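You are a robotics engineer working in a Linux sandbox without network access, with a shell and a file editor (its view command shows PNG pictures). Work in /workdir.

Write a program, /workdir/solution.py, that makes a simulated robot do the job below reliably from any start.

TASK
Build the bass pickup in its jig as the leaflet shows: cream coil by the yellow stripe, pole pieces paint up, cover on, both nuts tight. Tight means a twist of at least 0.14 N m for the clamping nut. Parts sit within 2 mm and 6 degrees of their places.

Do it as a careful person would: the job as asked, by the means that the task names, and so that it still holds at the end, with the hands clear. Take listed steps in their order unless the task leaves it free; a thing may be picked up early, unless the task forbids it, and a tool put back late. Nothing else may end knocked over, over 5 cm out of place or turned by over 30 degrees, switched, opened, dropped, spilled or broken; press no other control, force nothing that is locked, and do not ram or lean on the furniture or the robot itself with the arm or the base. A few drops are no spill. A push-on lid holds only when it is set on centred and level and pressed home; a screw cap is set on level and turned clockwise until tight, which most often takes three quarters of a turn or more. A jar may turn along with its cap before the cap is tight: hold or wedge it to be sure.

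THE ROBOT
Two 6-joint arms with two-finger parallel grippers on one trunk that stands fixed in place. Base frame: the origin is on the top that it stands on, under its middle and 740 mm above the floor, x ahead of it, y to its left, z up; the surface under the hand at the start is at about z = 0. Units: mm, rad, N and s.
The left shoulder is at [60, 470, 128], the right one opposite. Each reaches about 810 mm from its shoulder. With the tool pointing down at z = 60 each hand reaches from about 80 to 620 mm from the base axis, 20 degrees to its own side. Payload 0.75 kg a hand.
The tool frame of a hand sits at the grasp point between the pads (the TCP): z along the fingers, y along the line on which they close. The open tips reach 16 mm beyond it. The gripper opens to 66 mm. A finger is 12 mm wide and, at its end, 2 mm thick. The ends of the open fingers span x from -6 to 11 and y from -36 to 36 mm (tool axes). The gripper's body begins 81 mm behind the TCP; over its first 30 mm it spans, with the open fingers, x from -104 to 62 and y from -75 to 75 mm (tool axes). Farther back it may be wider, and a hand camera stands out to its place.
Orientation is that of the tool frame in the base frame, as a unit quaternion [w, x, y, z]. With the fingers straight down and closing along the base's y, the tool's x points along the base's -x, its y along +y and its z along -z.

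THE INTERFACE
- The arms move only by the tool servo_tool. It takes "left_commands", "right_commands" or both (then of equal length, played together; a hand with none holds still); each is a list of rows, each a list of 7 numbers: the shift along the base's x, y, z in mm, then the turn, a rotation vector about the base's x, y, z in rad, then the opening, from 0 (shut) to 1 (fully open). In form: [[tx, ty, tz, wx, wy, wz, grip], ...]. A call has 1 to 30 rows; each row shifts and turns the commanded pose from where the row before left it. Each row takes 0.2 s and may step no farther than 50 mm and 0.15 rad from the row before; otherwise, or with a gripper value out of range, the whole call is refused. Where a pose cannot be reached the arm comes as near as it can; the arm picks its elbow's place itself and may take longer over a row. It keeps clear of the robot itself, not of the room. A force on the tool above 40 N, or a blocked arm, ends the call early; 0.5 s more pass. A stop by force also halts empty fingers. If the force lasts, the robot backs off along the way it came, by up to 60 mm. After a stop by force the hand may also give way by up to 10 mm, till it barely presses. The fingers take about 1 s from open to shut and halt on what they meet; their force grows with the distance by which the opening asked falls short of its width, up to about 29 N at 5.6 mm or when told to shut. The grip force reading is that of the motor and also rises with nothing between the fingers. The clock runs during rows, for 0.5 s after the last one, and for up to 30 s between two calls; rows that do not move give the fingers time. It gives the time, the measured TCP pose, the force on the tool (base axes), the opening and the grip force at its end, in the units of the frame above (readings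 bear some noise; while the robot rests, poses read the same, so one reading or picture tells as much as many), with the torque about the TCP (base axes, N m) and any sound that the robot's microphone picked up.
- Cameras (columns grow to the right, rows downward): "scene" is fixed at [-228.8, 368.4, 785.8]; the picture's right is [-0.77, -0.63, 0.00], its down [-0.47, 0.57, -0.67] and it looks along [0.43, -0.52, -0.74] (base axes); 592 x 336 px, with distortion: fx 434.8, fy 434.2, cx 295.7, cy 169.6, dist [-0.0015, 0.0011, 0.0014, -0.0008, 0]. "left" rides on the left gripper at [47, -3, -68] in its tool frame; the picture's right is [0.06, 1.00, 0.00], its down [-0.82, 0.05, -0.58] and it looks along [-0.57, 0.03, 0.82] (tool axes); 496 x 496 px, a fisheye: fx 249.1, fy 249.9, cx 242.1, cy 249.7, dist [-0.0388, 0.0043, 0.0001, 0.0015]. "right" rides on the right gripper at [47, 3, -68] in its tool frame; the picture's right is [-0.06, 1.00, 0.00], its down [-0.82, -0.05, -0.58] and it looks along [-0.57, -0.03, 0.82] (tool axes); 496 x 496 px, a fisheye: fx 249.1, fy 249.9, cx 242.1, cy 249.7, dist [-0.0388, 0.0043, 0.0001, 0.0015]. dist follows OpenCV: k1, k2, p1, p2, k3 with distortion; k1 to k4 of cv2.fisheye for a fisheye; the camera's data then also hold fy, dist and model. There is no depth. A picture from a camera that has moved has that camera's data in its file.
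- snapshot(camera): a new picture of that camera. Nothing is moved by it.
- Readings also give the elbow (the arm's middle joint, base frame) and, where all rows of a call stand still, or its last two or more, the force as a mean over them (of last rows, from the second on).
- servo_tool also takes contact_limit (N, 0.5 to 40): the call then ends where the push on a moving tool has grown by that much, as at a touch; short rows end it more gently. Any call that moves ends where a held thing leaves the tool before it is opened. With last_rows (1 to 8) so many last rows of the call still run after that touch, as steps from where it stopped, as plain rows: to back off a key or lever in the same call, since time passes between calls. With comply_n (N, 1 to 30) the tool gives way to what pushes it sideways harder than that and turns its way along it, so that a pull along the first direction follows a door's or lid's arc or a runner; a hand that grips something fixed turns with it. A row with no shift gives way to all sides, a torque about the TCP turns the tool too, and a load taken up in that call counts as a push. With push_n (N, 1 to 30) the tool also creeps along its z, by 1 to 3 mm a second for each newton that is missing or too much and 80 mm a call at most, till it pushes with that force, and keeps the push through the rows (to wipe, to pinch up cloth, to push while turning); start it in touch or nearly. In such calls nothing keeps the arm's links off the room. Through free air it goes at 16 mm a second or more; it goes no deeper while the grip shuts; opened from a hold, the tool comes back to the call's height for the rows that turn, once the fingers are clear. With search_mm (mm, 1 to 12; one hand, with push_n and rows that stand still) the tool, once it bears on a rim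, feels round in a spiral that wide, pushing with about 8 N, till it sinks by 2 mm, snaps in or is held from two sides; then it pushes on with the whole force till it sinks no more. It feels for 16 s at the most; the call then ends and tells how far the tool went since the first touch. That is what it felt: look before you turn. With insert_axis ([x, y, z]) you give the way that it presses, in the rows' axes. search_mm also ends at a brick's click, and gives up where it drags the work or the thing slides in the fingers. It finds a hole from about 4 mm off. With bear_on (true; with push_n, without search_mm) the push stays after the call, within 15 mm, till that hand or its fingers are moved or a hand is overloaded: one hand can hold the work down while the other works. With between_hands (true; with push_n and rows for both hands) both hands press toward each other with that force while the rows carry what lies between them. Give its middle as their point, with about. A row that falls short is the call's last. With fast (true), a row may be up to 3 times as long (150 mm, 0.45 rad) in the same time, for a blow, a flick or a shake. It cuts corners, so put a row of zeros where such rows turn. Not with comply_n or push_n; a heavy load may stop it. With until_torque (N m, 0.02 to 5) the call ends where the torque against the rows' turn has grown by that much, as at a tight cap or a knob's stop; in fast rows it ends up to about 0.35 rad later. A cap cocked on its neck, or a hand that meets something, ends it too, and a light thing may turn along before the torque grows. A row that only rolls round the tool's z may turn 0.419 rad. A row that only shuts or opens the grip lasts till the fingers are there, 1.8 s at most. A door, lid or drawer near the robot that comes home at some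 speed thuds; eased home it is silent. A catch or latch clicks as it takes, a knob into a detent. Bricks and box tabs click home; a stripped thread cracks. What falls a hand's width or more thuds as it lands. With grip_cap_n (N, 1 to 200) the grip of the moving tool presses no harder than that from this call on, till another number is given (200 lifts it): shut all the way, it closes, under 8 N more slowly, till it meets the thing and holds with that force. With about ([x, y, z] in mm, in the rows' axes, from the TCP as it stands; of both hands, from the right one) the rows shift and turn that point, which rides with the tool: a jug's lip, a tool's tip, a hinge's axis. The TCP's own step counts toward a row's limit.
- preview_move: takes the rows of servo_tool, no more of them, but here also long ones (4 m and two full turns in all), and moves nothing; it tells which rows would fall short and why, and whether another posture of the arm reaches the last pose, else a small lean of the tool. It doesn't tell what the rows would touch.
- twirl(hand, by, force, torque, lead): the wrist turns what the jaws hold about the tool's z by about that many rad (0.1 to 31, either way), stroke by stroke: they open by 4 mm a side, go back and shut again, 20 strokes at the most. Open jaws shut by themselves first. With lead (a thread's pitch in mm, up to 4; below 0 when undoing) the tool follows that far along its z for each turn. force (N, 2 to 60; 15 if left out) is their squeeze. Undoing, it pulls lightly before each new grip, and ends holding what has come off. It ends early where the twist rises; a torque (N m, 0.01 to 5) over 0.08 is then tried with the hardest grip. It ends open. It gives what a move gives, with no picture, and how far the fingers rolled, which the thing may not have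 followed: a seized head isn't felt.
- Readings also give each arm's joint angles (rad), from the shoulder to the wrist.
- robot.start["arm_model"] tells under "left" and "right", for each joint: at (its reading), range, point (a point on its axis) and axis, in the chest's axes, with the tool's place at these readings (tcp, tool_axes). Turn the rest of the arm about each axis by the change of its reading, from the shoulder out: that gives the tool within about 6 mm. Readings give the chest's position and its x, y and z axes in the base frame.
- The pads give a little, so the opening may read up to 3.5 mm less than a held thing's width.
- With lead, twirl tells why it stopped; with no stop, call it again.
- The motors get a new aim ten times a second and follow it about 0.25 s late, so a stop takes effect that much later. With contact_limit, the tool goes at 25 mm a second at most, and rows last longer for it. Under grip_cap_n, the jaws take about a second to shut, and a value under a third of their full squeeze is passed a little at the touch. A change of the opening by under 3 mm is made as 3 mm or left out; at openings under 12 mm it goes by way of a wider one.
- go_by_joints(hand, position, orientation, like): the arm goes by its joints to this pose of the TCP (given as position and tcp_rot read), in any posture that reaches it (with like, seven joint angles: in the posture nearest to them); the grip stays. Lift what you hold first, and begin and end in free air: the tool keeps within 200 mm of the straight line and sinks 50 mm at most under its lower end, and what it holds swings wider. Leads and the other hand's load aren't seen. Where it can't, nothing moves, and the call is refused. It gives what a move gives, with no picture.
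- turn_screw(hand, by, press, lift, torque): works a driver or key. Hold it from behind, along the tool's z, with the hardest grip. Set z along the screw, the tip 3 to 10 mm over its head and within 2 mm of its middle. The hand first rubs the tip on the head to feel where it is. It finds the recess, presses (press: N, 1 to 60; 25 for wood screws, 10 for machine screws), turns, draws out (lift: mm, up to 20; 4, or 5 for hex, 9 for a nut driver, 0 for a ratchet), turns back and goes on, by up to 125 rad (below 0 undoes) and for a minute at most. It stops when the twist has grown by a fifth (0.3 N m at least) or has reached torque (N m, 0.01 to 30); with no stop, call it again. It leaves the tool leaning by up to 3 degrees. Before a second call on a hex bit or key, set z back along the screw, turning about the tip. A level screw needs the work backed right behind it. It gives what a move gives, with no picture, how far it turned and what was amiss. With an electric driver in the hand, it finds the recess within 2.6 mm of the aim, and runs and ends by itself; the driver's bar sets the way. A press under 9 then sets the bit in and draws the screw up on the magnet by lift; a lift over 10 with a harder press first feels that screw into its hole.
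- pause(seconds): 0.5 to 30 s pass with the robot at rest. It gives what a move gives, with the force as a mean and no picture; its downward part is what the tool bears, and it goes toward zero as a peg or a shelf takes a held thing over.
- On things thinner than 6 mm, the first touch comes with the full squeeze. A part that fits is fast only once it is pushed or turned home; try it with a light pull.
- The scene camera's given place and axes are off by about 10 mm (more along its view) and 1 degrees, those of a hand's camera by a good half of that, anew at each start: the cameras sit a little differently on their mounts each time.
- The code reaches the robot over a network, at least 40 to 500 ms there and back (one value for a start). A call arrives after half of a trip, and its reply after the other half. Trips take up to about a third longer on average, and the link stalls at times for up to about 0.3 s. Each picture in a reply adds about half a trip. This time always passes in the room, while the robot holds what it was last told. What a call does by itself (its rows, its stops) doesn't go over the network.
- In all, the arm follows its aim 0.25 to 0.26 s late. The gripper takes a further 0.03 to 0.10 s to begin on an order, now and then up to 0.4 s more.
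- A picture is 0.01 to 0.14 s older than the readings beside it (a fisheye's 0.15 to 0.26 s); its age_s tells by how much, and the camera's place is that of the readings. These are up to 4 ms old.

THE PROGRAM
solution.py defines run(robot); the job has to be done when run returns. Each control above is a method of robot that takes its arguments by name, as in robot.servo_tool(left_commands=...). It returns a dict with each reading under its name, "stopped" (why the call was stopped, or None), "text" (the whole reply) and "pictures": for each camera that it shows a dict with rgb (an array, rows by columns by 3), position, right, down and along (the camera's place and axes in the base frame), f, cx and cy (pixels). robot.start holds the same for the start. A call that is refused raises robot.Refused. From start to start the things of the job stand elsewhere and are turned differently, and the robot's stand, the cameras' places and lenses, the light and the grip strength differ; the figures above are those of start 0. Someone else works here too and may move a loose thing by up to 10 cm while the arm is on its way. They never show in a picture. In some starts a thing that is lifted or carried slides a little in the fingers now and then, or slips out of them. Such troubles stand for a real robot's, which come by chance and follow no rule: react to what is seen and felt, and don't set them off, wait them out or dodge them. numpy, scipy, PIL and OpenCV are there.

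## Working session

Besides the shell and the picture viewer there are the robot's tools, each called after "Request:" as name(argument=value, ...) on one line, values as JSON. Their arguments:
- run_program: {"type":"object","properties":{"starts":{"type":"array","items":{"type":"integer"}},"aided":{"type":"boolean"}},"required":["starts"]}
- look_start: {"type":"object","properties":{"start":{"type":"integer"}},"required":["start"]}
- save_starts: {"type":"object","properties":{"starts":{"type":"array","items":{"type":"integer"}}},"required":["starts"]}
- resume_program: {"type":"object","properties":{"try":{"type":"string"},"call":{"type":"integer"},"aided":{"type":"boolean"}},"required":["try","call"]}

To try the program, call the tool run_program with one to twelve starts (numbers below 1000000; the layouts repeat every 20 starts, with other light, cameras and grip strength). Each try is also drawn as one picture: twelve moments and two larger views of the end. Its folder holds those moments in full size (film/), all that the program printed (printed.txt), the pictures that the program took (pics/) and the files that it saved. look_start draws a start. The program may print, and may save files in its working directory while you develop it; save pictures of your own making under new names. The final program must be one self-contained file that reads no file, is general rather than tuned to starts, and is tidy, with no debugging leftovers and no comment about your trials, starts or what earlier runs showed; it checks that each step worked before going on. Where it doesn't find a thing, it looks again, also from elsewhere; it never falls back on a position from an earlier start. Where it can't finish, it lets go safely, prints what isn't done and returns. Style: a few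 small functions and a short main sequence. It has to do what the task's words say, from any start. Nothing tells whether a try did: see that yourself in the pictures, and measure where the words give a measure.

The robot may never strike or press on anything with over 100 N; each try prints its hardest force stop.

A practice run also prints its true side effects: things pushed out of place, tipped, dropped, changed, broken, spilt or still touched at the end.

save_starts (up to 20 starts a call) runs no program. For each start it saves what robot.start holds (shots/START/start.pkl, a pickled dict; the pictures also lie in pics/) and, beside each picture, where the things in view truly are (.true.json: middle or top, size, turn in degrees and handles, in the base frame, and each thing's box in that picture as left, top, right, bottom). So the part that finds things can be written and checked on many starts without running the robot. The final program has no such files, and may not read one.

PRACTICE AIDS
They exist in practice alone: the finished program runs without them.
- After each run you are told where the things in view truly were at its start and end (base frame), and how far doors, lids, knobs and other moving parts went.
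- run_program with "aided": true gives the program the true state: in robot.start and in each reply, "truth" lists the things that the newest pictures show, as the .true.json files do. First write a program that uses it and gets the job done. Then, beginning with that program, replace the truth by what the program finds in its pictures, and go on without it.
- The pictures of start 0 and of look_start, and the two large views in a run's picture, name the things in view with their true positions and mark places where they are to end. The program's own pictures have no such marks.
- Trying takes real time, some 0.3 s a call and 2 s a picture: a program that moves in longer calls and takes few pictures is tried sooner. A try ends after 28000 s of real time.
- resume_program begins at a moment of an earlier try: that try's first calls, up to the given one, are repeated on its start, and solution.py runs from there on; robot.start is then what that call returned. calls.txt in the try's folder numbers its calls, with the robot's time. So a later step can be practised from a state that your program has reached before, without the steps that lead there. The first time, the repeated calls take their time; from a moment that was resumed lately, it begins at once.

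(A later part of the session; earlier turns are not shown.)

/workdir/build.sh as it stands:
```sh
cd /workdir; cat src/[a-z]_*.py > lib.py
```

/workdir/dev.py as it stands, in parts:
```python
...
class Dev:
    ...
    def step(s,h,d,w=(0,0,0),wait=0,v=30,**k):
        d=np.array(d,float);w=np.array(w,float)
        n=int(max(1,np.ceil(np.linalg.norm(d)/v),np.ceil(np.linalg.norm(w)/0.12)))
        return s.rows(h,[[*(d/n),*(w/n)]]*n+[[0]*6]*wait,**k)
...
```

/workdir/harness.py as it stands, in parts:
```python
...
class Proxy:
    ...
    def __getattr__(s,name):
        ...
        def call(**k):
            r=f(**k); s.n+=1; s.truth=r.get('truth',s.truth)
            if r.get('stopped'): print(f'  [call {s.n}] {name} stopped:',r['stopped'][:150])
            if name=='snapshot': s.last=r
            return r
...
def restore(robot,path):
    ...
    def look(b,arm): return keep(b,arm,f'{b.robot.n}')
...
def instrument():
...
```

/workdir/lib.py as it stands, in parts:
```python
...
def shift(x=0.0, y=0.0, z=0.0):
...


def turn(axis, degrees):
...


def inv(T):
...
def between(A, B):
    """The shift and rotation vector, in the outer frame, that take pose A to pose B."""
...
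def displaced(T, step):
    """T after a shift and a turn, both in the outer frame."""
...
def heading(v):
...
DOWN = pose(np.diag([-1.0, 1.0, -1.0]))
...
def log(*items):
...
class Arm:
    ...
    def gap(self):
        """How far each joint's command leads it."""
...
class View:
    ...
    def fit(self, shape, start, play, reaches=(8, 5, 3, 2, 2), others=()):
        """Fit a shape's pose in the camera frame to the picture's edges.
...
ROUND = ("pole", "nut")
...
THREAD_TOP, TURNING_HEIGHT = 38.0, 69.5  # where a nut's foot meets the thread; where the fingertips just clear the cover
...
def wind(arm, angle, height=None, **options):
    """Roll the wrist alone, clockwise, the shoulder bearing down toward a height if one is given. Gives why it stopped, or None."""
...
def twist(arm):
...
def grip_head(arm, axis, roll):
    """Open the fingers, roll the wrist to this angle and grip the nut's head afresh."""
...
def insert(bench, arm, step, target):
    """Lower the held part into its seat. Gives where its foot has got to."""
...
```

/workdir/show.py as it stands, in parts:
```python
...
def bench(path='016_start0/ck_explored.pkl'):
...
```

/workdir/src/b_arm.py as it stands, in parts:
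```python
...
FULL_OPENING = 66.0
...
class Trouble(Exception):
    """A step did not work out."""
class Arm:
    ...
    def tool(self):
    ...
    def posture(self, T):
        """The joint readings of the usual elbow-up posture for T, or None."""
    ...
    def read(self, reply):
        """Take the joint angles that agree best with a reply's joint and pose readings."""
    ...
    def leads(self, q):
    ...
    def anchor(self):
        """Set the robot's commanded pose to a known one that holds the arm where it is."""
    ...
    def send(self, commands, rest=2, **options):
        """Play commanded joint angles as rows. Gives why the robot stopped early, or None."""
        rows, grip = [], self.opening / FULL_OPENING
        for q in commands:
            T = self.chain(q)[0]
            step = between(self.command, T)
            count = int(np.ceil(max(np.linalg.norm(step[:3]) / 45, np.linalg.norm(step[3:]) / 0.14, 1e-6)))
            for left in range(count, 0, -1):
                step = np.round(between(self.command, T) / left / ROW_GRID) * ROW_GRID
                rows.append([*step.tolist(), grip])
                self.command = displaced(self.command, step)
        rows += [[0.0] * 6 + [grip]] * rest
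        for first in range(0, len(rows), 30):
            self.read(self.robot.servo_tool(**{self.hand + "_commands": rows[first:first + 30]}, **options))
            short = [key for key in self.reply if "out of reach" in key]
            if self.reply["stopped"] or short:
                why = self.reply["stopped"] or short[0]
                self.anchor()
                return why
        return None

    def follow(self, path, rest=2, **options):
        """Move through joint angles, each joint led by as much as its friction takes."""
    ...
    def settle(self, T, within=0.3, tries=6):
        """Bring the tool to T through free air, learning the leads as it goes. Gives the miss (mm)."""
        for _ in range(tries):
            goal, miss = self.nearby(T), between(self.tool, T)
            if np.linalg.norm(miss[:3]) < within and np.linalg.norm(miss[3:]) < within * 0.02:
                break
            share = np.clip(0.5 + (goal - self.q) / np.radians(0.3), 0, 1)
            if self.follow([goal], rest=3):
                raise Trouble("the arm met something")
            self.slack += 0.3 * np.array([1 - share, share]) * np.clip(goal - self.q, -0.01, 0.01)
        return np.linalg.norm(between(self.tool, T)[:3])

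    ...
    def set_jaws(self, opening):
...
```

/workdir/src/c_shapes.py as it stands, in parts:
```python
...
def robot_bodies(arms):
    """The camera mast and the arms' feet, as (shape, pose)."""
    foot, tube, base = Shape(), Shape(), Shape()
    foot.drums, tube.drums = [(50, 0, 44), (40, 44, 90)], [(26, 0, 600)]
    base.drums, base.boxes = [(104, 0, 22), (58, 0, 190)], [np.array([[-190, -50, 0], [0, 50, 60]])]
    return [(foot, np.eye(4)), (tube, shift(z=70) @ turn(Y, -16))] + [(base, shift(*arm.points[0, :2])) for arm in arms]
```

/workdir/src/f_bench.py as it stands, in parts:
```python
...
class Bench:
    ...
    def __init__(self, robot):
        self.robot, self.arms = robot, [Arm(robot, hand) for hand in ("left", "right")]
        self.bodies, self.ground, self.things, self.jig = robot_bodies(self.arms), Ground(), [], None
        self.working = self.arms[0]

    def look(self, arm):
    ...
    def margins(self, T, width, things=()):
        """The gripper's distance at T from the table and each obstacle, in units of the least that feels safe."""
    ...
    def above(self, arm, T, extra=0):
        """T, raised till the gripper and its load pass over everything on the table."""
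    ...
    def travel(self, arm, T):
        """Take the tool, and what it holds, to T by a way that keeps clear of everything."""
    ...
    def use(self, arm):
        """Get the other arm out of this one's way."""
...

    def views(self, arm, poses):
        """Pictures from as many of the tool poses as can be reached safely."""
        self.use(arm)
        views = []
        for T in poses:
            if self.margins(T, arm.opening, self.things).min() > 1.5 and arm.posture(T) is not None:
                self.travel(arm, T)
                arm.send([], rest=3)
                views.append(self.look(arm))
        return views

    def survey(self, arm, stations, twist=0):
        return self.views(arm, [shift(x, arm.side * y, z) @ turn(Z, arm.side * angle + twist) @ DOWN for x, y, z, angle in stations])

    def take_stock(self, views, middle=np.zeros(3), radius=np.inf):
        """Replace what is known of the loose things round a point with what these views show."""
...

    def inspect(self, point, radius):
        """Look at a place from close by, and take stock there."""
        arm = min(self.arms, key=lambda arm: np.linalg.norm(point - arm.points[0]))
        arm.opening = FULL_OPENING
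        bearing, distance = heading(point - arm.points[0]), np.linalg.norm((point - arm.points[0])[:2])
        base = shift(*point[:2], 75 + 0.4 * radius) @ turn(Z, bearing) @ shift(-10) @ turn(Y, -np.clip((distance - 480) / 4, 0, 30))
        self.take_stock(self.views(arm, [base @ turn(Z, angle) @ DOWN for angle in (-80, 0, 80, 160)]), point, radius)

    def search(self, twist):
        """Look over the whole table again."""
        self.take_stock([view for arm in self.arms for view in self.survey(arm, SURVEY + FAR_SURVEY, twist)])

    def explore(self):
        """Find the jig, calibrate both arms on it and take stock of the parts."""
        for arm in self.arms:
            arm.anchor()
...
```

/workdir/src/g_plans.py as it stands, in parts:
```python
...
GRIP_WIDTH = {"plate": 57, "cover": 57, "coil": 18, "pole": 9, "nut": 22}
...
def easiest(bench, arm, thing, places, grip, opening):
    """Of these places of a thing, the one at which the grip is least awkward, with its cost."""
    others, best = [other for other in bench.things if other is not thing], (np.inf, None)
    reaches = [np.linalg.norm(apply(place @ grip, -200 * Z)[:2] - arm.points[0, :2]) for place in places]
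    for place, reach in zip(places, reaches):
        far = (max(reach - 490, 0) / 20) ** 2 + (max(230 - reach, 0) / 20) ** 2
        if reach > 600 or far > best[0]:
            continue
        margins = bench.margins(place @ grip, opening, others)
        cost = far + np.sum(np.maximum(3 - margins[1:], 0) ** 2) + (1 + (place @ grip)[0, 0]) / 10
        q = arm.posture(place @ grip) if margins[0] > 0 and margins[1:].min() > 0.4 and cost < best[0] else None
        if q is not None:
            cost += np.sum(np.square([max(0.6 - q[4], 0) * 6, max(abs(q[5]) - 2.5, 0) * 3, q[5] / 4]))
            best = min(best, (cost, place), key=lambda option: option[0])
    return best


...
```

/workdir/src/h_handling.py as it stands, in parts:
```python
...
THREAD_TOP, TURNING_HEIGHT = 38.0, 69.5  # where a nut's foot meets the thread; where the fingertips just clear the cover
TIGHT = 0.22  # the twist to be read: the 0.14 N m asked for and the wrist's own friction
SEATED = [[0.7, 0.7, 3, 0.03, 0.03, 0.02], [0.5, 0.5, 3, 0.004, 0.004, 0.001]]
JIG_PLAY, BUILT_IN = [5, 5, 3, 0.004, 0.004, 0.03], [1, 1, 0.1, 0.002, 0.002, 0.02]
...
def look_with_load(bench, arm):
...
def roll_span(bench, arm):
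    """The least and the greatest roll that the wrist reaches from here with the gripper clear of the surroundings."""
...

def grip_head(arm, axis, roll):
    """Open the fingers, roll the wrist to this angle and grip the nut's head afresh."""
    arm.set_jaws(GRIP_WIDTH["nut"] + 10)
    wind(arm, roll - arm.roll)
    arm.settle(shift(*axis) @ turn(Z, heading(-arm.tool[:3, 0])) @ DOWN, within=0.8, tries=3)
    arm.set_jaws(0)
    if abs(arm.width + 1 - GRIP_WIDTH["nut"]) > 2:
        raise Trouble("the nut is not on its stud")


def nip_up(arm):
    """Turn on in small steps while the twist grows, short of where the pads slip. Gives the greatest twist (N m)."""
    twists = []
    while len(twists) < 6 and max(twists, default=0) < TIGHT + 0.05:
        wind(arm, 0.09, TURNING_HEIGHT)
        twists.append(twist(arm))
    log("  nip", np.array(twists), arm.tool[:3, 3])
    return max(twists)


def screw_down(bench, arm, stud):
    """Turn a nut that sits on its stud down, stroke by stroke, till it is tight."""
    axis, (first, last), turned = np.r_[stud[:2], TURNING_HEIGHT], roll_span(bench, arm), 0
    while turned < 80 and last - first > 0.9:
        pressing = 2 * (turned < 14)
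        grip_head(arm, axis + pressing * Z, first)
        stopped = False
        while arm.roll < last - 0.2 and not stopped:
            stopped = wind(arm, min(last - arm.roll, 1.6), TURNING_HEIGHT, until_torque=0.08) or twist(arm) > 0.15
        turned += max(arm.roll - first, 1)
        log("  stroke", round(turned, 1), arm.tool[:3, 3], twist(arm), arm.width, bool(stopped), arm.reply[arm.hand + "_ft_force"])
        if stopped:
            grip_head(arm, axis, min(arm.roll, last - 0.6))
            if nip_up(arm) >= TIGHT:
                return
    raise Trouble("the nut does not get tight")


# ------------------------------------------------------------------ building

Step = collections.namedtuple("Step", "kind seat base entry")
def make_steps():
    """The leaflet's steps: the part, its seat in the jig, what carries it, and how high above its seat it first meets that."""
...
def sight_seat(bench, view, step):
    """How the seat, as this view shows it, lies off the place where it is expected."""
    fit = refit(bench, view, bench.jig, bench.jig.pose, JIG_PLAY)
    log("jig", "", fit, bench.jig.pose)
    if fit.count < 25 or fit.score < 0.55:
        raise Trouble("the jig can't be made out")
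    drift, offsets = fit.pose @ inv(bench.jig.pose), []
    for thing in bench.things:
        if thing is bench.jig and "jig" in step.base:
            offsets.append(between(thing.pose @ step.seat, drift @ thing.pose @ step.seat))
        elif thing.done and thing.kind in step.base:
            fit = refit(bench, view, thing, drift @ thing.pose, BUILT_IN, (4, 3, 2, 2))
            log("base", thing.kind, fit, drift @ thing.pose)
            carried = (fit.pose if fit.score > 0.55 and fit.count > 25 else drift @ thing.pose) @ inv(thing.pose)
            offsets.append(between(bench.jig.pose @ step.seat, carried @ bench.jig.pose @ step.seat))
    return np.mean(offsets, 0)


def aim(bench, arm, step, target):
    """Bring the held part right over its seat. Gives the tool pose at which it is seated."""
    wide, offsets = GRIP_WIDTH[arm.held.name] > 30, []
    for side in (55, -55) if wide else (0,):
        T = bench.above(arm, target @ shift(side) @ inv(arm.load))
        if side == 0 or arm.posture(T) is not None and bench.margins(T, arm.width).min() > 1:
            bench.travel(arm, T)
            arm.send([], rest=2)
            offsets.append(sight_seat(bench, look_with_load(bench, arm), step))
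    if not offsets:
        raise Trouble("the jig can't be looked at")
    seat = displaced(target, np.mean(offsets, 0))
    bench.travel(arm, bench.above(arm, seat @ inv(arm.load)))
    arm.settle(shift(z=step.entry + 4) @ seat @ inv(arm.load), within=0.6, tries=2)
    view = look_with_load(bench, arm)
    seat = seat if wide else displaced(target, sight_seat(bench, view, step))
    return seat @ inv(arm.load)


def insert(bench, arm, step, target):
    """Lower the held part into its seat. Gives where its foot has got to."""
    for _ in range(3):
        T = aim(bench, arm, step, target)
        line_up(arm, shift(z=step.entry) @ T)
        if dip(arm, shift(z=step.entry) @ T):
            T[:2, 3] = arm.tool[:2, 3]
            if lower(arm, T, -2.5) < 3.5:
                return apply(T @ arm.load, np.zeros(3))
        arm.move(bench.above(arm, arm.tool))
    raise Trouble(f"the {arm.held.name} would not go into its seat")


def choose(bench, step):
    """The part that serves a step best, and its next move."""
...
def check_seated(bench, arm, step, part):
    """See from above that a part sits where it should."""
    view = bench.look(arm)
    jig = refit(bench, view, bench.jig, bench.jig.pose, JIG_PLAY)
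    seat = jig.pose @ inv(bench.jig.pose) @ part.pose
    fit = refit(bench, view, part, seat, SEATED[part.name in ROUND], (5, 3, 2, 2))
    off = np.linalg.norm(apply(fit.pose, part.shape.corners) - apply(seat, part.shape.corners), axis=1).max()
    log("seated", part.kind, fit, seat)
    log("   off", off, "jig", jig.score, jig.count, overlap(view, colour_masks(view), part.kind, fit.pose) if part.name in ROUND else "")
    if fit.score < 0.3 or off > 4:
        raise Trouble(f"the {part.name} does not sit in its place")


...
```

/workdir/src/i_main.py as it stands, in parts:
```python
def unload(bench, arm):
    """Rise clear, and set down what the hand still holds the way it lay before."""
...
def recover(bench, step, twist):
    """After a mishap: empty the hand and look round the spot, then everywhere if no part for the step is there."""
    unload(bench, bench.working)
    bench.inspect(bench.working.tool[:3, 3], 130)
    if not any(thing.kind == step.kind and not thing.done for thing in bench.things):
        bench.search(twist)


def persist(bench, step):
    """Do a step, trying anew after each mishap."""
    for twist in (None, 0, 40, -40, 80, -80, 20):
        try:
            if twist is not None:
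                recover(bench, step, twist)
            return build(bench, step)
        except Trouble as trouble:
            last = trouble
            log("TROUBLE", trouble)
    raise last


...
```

```bash
cd /workdir; tail -3 runs/045_start4/calls.txt; cat > solution.py <<'E'
import sys; sys.path.insert(0,'/workdir')
from harness import *
def run(robot):
    b=restore(robot,'042_start4/ck_s11.pkl'); a=b.arms[1]; a.read(robot.start); a.opening=0; a.anchor(); axis=np.array([313.9,-66,TURNING_HEIGHT])
    def yaw():
        b.look(a); return [t['yaw'] for t in b.robot.truth if 'nut' in t['name'] and t['centre'][2]>30]
    def state(tag):
        t0=twist(a); ts=[t0]
        for _ in range(2): a.send([],rest=3); ts.append(twist(a))
        log(tag,'roll %.1f'%np.degrees(a.roll),'lag %.2f'%np.degrees(a.gap()@a.clockwise),'%.2f'%np.mean(ts),'yaw',yaw(),a.tool[:3,3].round(1),a.width)
        return np.mean(ts)
    grip_head(a,axis,-2); state('grip')
    for k in range(20):
        wind(a,0.12,TURNING_HEIGHT)
        if state('free')>0.11: break
    for rep in range(4):
        for k in range(8):
            wind(a,0.06,TURNING_HEIGHT); state('nip')
        grip_head(a,axis,-1); state('grip')
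    for k in range(8):
        wind(a,-0.04); state('undo')
E
```

```text
862 1487.5 s servo_tool
863 1488.7 s servo_tool
864 1490.1 s servo_tool
```

Request:
resume_program(try="045_start4", call=862, aided=true)

```text
start 4: the program ran to its end; ended at 1816 s after 261 calls; force stops 0; side effects: pu nut is still touched; picture: runs/046_start4/film.png
truly, at the start (base frame, mm): pickup baseplate middle [283.0, 235.0, 18.0], turned -90.0 degrees; pickup coil middle [353.0, 139.0, 6.0], turned 3.0 degrees; pole piece middle [173.0, -217.0, 10.0], turned 56.0 degrees; pole piece middle [162.0, -257.0, 10.0], turned -20.0 degrees; pole piece middle [245.0, -256.0, 10.0], turned 78.0 degrees; pole piece middle [304.0, -280.0, 14.0], turned -90.0 degrees; pickup coil middle [374.0, 355.0, 6.0], turned -120.0 degrees; pole piece middle [327.0, -144.0, 10.0], turned -153.0 degrees; pole piece middle [187.0, -182.0, 10.0], turned -105.0 degrees; pole piece middle [213.0, -101.0, 10.0], turned -8.0 degrees; pole piece middle [304.0, -250.0, 14.0], turned -90.0 degrees; pickup cover middle [476.0, 210.0, 10.0], turned -97.0 degrees; clamping nut middle [467.0, -148.0, 11.0], turned -49.0 degrees; clamping nut middle [392.0, -337.0, 11.0], turned -81.0 degrees; leaflet middle [633.0, -102.0, 133.0], turned -97.0 degrees
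truly, at the end (base frame, mm): pickup baseplate middle [313.0, -1.0, 32.0], turned -90.0 degrees; pole piece middle [296.0, -10.0, 40.0], turned -75.0 degrees; pole piece middle [296.0, -29.0, 40.0], turned -45.0 degrees; pole piece middle [297.0, 28.0, 40.0], turned -15.0 degrees; pole piece middle [296.0, 9.0, 40.0], turned 165.0 degrees; pole piece middle [329.0, -29.0, 40.0], turned 105.0 degrees; pole piece middle [329.0, -10.0, 40.0], turned 135.0 degrees; pole piece middle [329.0, 9.0, 40.0], turned -135.0 degrees; pole piece middle [329.0, 28.0, 40.0], turned 165.0 degrees; pickup cover middle [313.0, 1.0, 40.0], turned -90.0 degrees; clamping nut middle [467.0, -148.0, 11.0], turned -49.0 degrees; clamping nut middle [313.0, -63.0, 48.0], turned -136.0 degrees; leaflet middle [633.0, -102.0, 133.0], turned -97.0 degrees
```

```bash
cd /workdir; cat runs/046_start4/log.txt | cut -c1-140
```

```text
grip roll -113.2 lag 0.01 -0.01 yaw [-31.0] [313.7 -66.4  69.8] 22.8
free roll -106.7 lag 0.34 0.06 yaw [-38.0] [313.8 -66.5  69.7] 22.8
free roll -100.0 lag 0.20 0.07 yaw [-44.0] [313.7 -66.5  69.6] 22.8
free roll -93.4 lag 0.23 0.07 yaw [-51.0] [313.8 -66.5  69.7] 22.8
free roll -87.0 lag 0.52 0.10 yaw [-57.0] [313.8 -66.6  69.6] 22.8
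free roll -80.7 lag 0.54 0.08 yaw [-63.0] [313.9 -66.5  69.5] 22.8
free roll -74.2 lag 0.40 0.09 yaw [-68.0] [313.9 -66.5  69.4] 22.8
free roll -67.6 lag 0.32 0.03 yaw [-72.0] [313.9 -66.5  69.2] 22.8
free roll -61.0 lag 0.26 0.01 yaw [-69.0] [314.  -67.1  68.5] 21.7
free roll -54.6 lag 0.46 0.04 yaw [-71.0] [314.2 -67.1  68.2] 21.3
free roll -48.4 lag 0.70 0.09 yaw [-75.0] [314.3 -67.1  68.1] 21.3
free roll -42.2 lag 0.70 0.12 yaw [-80.0] [314.1 -66.9  67.7] 21.3
nip roll -39.2 lag 0.41 0.10 yaw [-83.0] [314.  -66.9  67.2] 21.3
nip roll -36.3 lag 0.54 0.11 yaw [-86.0] [314.1 -66.5  66.9] 21.3
nip roll -33.1 lag 0.24 0.10 yaw [-89.0] [314.1 -66.7  66.3] 21.3
nip roll -29.9 lag 0.26 0.13 yaw [-92.0] [314.  -66.7  65.9] 21.3
nip roll -26.6 lag 0.10 0.05 yaw [-96.0] [314.1 -66.6  65.6] 21.3
nip roll -23.3 lag 0.20 0.07 yaw [-100.0] [313.9 -66.8  65.3] 21.3
nip roll -20.2 lag 0.32 0.09 yaw [-102.0] [313.9 -66.8  64.6] 21.3
nip roll -17.1 lag 0.27 0.12 yaw [-105.0] [313.9 -67.1  63.7] 21.3
grip roll -57.2 lag 0.66 0.14 yaw [-108.0] [313.3 -65.   71.7] 21.7
nip roll -54.3 lag 0.48 0.18 yaw [-112.0] [313.1 -64.7  70.8] 21.7
nip roll -51.8 lag 0.92 0.23 yaw [-114.0] [313.1 -64.6  69.7] 21.7
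nip roll -49.3 lag 0.85 0.20 yaw [-117.0] [313.2 -64.3  68.8] 21.7
nip roll -46.6 lag 0.64 0.21 yaw [-120.0] [313.3 -64.4  68.1] 21.7
nip roll -43.8 lag 0.61 0.20 yaw [-123.0] [313.5 -64.4  67.3] 21.7
nip roll -41.1 lag 0.66 0.19 yaw [-126.0] [313.6 -64.4  66.7] 21.7
nip roll -38.5 lag 0.80 0.21 yaw [-129.0] [313.7 -64.2  66.3] 21.7
nip roll -35.9 lag 0.82 0.18 yaw [-131.0] [313.8 -64.3  65.7] 21.7
grip roll -57.2 lag 0.24 -0.03 yaw [-131.0] [313.3 -65.5  68.9] 22.8
nip roll -53.5 lag -0.28 -0.06 yaw [-130.0] [313.4 -64.8  66.9] 22.8
nip roll -49.8 lag -0.30 -0.11 yaw [-129.0] [313.3 -64.2  65.9] 22.4
nip roll -45.8 lag -0.61 -0.16 yaw [-127.0] [313.5 -63.6  65.4] 21.7
nip roll -42.4 lag 0.05 0.02 yaw [-127.0] [313.7 -63.5  65.1] 21.3
nip roll -39.4 lag 0.39 0.15 yaw [-129.0] [313.8 -63.   64.2] 21.7
nip roll -36.6 lag 0.59 0.13 yaw [-131.0] [314.  -62.5  63.8] 21.7
nip roll -33.8 lag 0.59 0.06 yaw [-134.0] [314.2 -62.4  63.3] 21.7
nip roll -30.7 lag 0.32 0.11 yaw [-137.0] [314.4 -62.3  63. ] 21.7
grip roll -57.0 lag 0.38 0.03 yaw [-136.0] [314.  -66.7  70.6] 22.8
nip roll -53.5 lag -0.09 0.03 yaw [-136.0] [313.6 -66.2  68.3] 22.8
nip roll -50.3 lag 0.21 -0.02 yaw [-136.0] [313.7 -65.8  66.9] 22.8
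nip roll -46.7 lag -0.24 -0.08 yaw [-135.0] [313.3 -65.2  66.2] 22.4
nip roll -42.8 lag -0.43 -0.13 yaw [-134.0] [313.6 -64.5  66. ] 22.0
nip roll -39.2 lag -0.23 -0.14 yaw [-132.0] [313.7 -64.2  65.7] 21.7
nip roll -36.2 lag 0.45 0.16 yaw [-132.0] [313.9 -64.7  64.9] 21.3
nip roll -33.6 lag 0.78 0.22 yaw [-134.0] [313.9 -65.1  64.2] 21.3
nip roll -30.8 lag 0.66 0.26 yaw [-136.0] [314.  -65.5  63.7] 21.3
grip roll -56.4 lag -0.02 -0.04 yaw [-134.0] [313.2 -65.6  70.5] 22.8
undo roll -58.3 lag -0.33 0.00 yaw [-134.0] [313.1 -65.4  71.1] 22.8
undo roll -60.6 lag 0.01 0.05 yaw [-134.0] [313.2 -65.6  71.8] 22.8
undo roll -62.9 lag 0.04 0.06 yaw [-134.0] [313.  -65.6  72.3] 22.8
undo roll -65.1 lag -0.12 0.12 yaw [-134.0] [313.  -65.5  72.8] 22.8
undo roll -67.4 lag 0.04 0.14 yaw [-134.0] [312.8 -65.3  73.3] 22.4
undo roll -69.8 lag 0.06 0.13 yaw [-134.0] [312.8 -65.4  73.8] 22.4
undo roll -72.9 lag 0.87 0.20 yaw [-135.0] [313.  -65.7  74.3] 21.7
undo roll -75.1 lag -0.06 0.12 yaw [-136.0] [313.1 -66.   74.9] 21.3
```

```bash
cd /workdir; cat > solution.py <<'E'
import sys; sys.path.insert(0,'/workdir')
from harness import *
def run(robot):
    b=restore(robot,'042_start4/ck_s11.pkl'); a=b.arms[1]; a.read(robot.start); a.opening=0; a.anchor(); axis=np.array([313.9,-66,TURNING_HEIGHT+1])
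    def yaw():
        b.look(a); return [t['yaw'] for t in b.robot.truth if 'nut' in t['name'] and t['centre'][2]>30]
    for tq in (0.05,0.1,0.14,0.14,0.18,0.22,0.26,0.3):
        grip_head(a,axis,-1)
        r=robot.twirl(hand='right',by=2.0,force=60,torque=tq,lead=0.7); a.read(r); a.opening=32; a.anchor()
        log(tq,'yaw',yaw(),a.tool[:3,3].round(1),r['stopped'],'|',[l for l in r['text'].split('\n') if not l.startswith(('left','right_','chest','time'))])
    print([t for t in b.robot.truth if 'nut' in t['name']][-1])
E
```

```text
(no output)
```

Request:
resume_program(try="045_start4", call=862, aided=true)

```text
start 4: the program ran to its end; ended at 1719 s after 84 calls; force stops 0; side effects: pu cover is still touched; picture: runs/047_start4/film.png
truly, at the start (base frame, mm): pickup baseplate middle [283.0, 235.0, 18.0], turned -90.0 degrees; pickup coil middle [353.0, 139.0, 6.0], turned 3.0 degrees; pole piece middle [173.0, -217.0, 10.0], turned 56.0 degrees; pole piece middle [162.0, -257.0, 10.0], turned -20.0 degrees; pole piece middle [245.0, -256.0, 10.0], turned 78.0 degrees; pole piece middle [304.0, -280.0, 14.0], turned -90.0 degrees; pickup coil middle [374.0, 355.0, 6.0], turned -120.0 degrees; pole piece middle [327.0, -144.0, 10.0], turned -153.0 degrees; pole piece middle [187.0, -182.0, 10.0], turned -105.0 degrees; pole piece middle [213.0, -101.0, 10.0], turned -8.0 degrees; pole piece middle [304.0, -250.0, 14.0], turned -90.0 degrees; pickup cover middle [476.0, 210.0, 10.0], turned -97.0 degrees; clamping nut middle [467.0, -148.0, 11.0], turned -49.0 degrees; clamping nut middle [392.0, -337.0, 11.0], turned -81.0 degrees; leaflet middle [633.0, -102.0, 133.0], turned -97.0 degrees
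truly, at the end (base frame, mm): pickup baseplate middle [313.0, -1.0, 32.0], turned -90.0 degrees; pickup coil middle [297.0, 0.0, 36.0], turned 90.0 degrees; pole piece middle [296.0, -10.0, 40.0], turned -75.0 degrees; pole piece middle [297.0, -29.0, 40.0], turned -45.0 degrees; pole piece middle [297.0, 28.0, 40.0], turned -15.0 degrees; pole piece middle [297.0, 9.0, 40.0], turned 165.0 degrees; pole piece middle [329.0, -29.0, 40.0], turned 105.0 degrees; pole piece middle [329.0, -10.0, 40.0], turned 135.0 degrees; pole piece middle [329.0, 9.0, 40.0], turned -135.0 degrees; pole piece middle [329.0, 28.0, 40.0], turned 165.0 degrees; pickup cover middle [313.0, 1.0, 40.0], turned -90.0 degrees; clamping nut middle [467.0, -148.0, 11.0], turned -49.0 degrees; clamping nut middle [313.0, -63.0, 48.0], turned -111.0 degrees; leaflet middle [633.0, -102.0, 133.0], turned -97.0 degrees
{'name': 'clamping nut', 'centre': [313.0, -63.0, 48.0], 'size': [22.0, 22.0, 30.0], 'yaw': -111.0, 'tilt': 0, 'foot_top_z': [33.0, 63.0]}
```

```bash
cd /workdir; cat runs/047_start4/log.txt | cut -c1-420
```

```text
0.05 yaw [-44.0] [313.4 -67.8  71. ] the twist at the wrist rose to the torque asked for | ['fingers rolled: 0.279', 'strokes: 2', 'stopped: the twist at the wrist rose to the torque asked for']
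0.1 yaw [-59.0] [313.7 -67.2  70.8] the twist at the wrist rose to the torque asked for | ['fingers rolled: 0.0', 'strokes: 2', 'stopped: the twist at the wrist rose to the torque asked for']
0.14 yaw [-77.0] [313.7 -65.6  70.5] the twist at the wrist rose to the torque asked for | ['fingers rolled: 0.122', 'strokes: 2', 'stopped: the twist at the wrist rose to the torque asked for']
0.14 yaw [-80.0] [314.3 -65.8  71.4] the twist at the wrist rose to the torque asked for | ['fingers rolled: 0.576', 'strokes: 2', 'stopped: the twist at the wrist rose to the torque asked for']
0.18 yaw [-81.0] [313.5 -65.6  63.4] the twist at the wrist rose to the torque asked for | ['fingers rolled: 0.227', 'strokes: 2', 'stopped: the twist at the wrist rose to the torque asked for']
0.22 yaw [-88.0] [313.5 -66.9  70.6] the twist at the wrist rose to the torque asked for | ['fingers rolled: 0.367', 'strokes: 2', 'stopped: the twist at the wrist rose to the torque asked for']
0.26 yaw [-97.0] [312.4 -67.8  70.3] the twist at the wrist rose to the torque asked for | ['fingers rolled: 0.524', 'strokes: 2', 'stopped: the twist at the wrist rose to the torque asked for']
0.3 yaw [-111.0] [311.4 -72.2  62.1] the twist at the wrist rose to the torque asked for | ['fingers rolled: 1.292', 'strokes: 2', 'stopped: the twist at the wrist rose to the torque asked for']
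```

```bash
cd /workdir; cat > edit.py <<'E'
def sub(path, old, new, count=1):
    path='/workdir/src/'+path; s=open(path).read(); assert old in s, (path, old); open(path,'w').write(s.replace(old,new,count))
def swap(path, start, end, new):
    path='/workdir/src/'+path; s=open(path).read(); a=s.index(start); b=s.index(end,a+1) if end else len(s); open(path,'w').write(s[:a]+new+s[b:])
E
python - <<'E'
from edit import *
sub('c_shapes.py','''    base.drums, base.boxes = [(104, 0, 22), (58, 0, 190)], [np.array([[-190, -50, 0], [0, 50, 60]])]''',
'''    base.drums = [(104, 0, 22), (68, 0, 190)]
    base.boxes = [np.array([[-190, -50, 0], [0, 50, 60]]), np.array([[-80, -98, 0], [80, 98, 80]])]''')
sub('f_bench.py','''        self.working = self.arms[0]
''','''        self.working, self.mishaps = self.arms[0], []  # the arm in use; tool poses at which this step went wrong
''')
sub('g_plans.py','''        cost = far + np.sum(np.maximum(3 - margins[1:], 0) ** 2) + (1 + (place @ grip)[0, 0]) / 10
''','''        cost = far + np.sum(np.maximum(3 - margins[1:], 0) ** 2) + (1 + (place @ grip)[0, 0]) / 10
        cost += 6 * sum(np.linalg.norm(between(place @ grip, T) / [15, 15, 200, 0.4, 0.4, 0.6]) < 1 for T in bench.mishaps)
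''')
sub('i_main.py','''    unload(bench, bench.working)
    bench.inspect(bench.working.tool[:3, 3], 130)
''','''    bench.mishaps.append(bench.working.tool)
    unload(bench, bench.working)
    bench.inspect(bench.working.tool[:3, 3], 130)
''')
sub('i_main.py','''    for twist in (None, 0,''','''    bench.mishaps = []
    for twist in (None, 0,''')
swap('f_bench.py','    def views(self','    def survey','''    def safe(self, arm, T):
        return self.margins(T, arm.opening, self.things).min() > 1.5 and arm.posture(T) is not None

    def views(self, arm, poses):
        """Pictures from as many of the tool poses as can be reached safely."""
        self.use(arm)
        views = []
        for T in poses:
            if self.safe(arm, T):
                self.travel(arm, T)
                arm.send([], rest=3)
                views.append(self.look(arm))
        return views

''')
swap('f_bench.py','    def inspect(self','    def search','''    def inspect(self, point, radius):
        """Look at a place from all sides, as close by as is safe, and take stock there."""
        arm = min(self.arms, key=lambda arm: np.linalg.norm(point - arm.points[0]))
        arm.opening, poses = FULL_OPENING, []
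        for angle in (-80, 0, 80, 160):
            options = []
            for share in (0, 0.2, 0.4, 0.6):
                x, y = point[:2] + share * ([230, arm.side * 230] - point[:2])
                away = [x, y] - arm.points[0, :2]
                options.append(shift(x, y, 75 + 0.4 * radius + 60 * share) @ turn(Z, heading(away)) @ shift(-10)
                               @ turn(Y, -np.clip((np.linalg.norm(away) - 480) / 4, 0, 30)) @ turn(Z, angle) @ DOWN)
            poses += [T for T in options if self.safe(arm, T)][:1]
        self.take_stock(self.views(arm, poses), point, radius)

''')
sub('h_handling.py','''    if fit.count < 25 or fit.score < 0.55:
        raise Trouble("the jig can't be made out")
''','''    if fit.count < 15 or fit.score < 0.6:
        return []
''')
sub('h_handling.py','''    return np.mean(offsets, 0)
''','''    return [np.mean(offsets, 0)]
''')
sub('h_handling.py','''as this view shows it, lies off the place where it is expected."""''','''as this view shows it, lies off the place where it is expected: a list of one, or of none."""''')
swap('h_handling.py','def aim(','def insert','''def aim(bench, arm, step, target):
    """Bring the held part right over its seat. Gives the tool pose at which it is seated."""
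    wide, offsets = GRIP_WIDTH[arm.held.name] > 30, []
    for sides in ((70, 50), (-70, -50)) if wide else ((0,),):
        poses = [bench.above(arm, target @ shift(side) @ inv(arm.load)) for side in sides]
        for T in [T for T in poses if not wide or arm.posture(T) is not None and bench.margins(T, arm.width).min() > 1][:1]:
            bench.travel(arm, T)
            arm.send([], rest=2)
            offsets += sight_seat(bench, look_with_load(bench, arm), step)
    seat = displaced(target, np.mean(offsets or [np.zeros(6)], 0))
    bench.travel(arm, bench.above(arm, seat @ inv(arm.load)))
    arm.settle(shift(z=step.entry + 4) @ seat @ inv(arm.load), within=0.6, tries=2)
    view = look_with_load(bench, arm)
    offsets = offsets if wide else sight_seat(bench, view, step) or offsets
    if not offsets:
        raise Trouble("the jig can't be made out")
    return displaced(target, np.mean(offsets, 0)) @ inv(arm.load)


''')
swap('h_handling.py','def grip_head','# ------------------------------------------------------------------ building','''def grip_head(arm, axis, roll):
    """Open the fingers, roll the wrist to this angle and grip the nut's head afresh."""
    def upright():
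        return shift(*axis) @ turn(Z, heading(-arm.tool[:3, 0])) @ DOWN

    arm.set_jaws(GRIP_WIDTH["nut"] + 10)
    arm.settle(upright(), within=3, tries=2)
    wind(arm, roll - arm.roll)
    arm.settle(upright(), within=0.8, tries=3)
    arm.set_jaws(0)
    if abs(arm.width + 1 - GRIP_WIDTH["nut"]) > 2:
        raise Trouble("the nut is not on its stud")


def nip_up(arm):
    """Turn on in small steps past a whole flat of the head, so that the nut takes all the twist that the pads can give.

    Gives the greatest twist read (N m)."""
    command, twists = arm.q + arm.leads(arm.q).mean(0), [0]
    for angle in np.linspace(0, NIP, 9)[1:]:
        if arm.send([command + arm.clockwise * angle]) or arm.tool[2, 3] < TURNING_HEIGHT - 2.5:
            break
        twists.append(twist(arm))
    log("  nip", np.array(twists), arm.tool[:3, 3], arm.width)
    return max(twists)


def screw_down(bench, arm, stud):
    """Turn a nut that sits on its stud down, stroke by stroke, till it is tight."""
    axis, (first, last), turned, peaks = np.r_[stud[:2], TURNING_HEIGHT], roll_span(bench, arm), 0, [0]
    while turned < 80 and last - first > NIP:
        if peaks[-1] < SNUG:
            grip_head(arm, axis + 2 * (turned < 14) * Z, first)
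            stopped = False
            while arm.roll < last - 0.2 and not stopped:
                stopped = wind(arm, min(last - arm.roll, 1.6), TURNING_HEIGHT, until_torque=0.08) or twist(arm) > SNUG
            turned += arm.roll - first
            log("  stroke", round(turned, 1), arm.tool[:3, 3], twist(arm), arm.width, bool(stopped), arm.reply[arm.hand + "_ft_force"])
            if not stopped:
                continue
        grip_head(arm, axis + 2 * Z, min(arm.roll, last - NIP))
        peaks.append(nip_up(arm))
        turned += 3 * NIP
        if sum(peak >= TIGHT for peak in peaks) >= 2 or min(peaks[-5:]) >= SNUG:
            return
    raise Trouble("the nut does not get tight")


''')
sub('h_handling.py','''TIGHT = 0.22  # the twist to be read: the 0.14 N m asked for and the wrist's own friction
''','''SNUG, TIGHT = 0.15, 0.22  # twists (N m): the one asked for, and that one with the wrist's own friction on top
NIP = 1.0  # a hard stroke (rad)
''')
sub('h_handling.py','fit.score < 0.3 or off > 4:','fit.score < 0.5 or off > (4 if part.name in ROUND else 2.8):')
sub('b_arm.py','''                self.anchor()
                return why''','''                log("STOP", self.hand, self.tool[:3, 3], self.reply["stopped"] or [line for line in self.reply["text"].split("\\n") if "reach" in line])
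                self.anchor()
                return why''')
E
sh build.sh
cat > dev_main.py <<'E'
import sys; sys.path.insert(0,'/workdir')
import harness, lib
harness.instrument()
def run(robot):
    lib.run(harness.Proxy(robot))
E
cp dev_main.py solution.py
sed -i "s/if r.get('stopped'): print(f'  \[call {s.n}\] {name} stopped:',r\['stopped'\]\[:150\])/if r.get('stopped') and 'torque grew' not in r['stopped']: print(f'  [{s.n}]',r['stopped'][11:80])/" harness.py; grep -n "stopped" harness.py
python - <<'E'
from show import *
import time
b=bench('042_start3/ck_s4.pkl'); b.mishaps=[]
t=time.time(); p,m=choose(b,make_steps()[5]); T=m.source@m.grip; print(time.time()-t,p.middle,m.cost,T[:3].round(2),b.margins(T,22))
b.mishaps=[T]; p,m=choose(b,make_steps()[5]); T=m.source@m.grip; print(p.middle,m.cost,T[:3].round(2),b.margins(T,22))
E
```

```text
11:            if r.get('stopped') and 'torque grew' not in r['stopped']: print(f'  [{s.n}]',r['stopped'][11:80])
0.702324628829956 [ -13.01 -359.99    9.94] 13.346132644080194 [[   0.     -1.     -0.    -13.01]
 [  -0.94   -0.     -0.34 -352.56]
 [   0.34    0.     -0.94   28.6 ]] [ 5.91 15.94  8.98  8.05 24.66  2.48]
[ -13.01 -359.99    9.94] 19.346132644080193 [[   0.     -1.     -0.    -13.01]
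 [  -0.94   -0.     -0.34 -352.56]
 [   0.34    0.     -0.94   28.6 ]] [ 5.91 15.94  8.98  8.05 24.66  2.48]
```

```bash
cd /workdir; python - <<'E'
from edit import *
sub('b_arm.py','''            if self.follow([goal], rest=3):
                raise Trouble("the arm met something")
            self.slack += 0.3 * np.array([1 - share, share]) * np.clip(goal - self.q, -0.01, 0.01)
''','''            why = self.follow([goal], rest=3)
            if why is None:
                self.slack += 0.3 * np.array([1 - share, share]) * np.clip(goal - self.q, -0.01, 0.01)
            elif "out of reach" not in why:
                raise Trouble("the arm met something")
''')
sub('g_plans.py','cost += 6 * sum','cost += 10 * sum')
E
sh build.sh; python -c "import solution"
```

```text
(no output)
```

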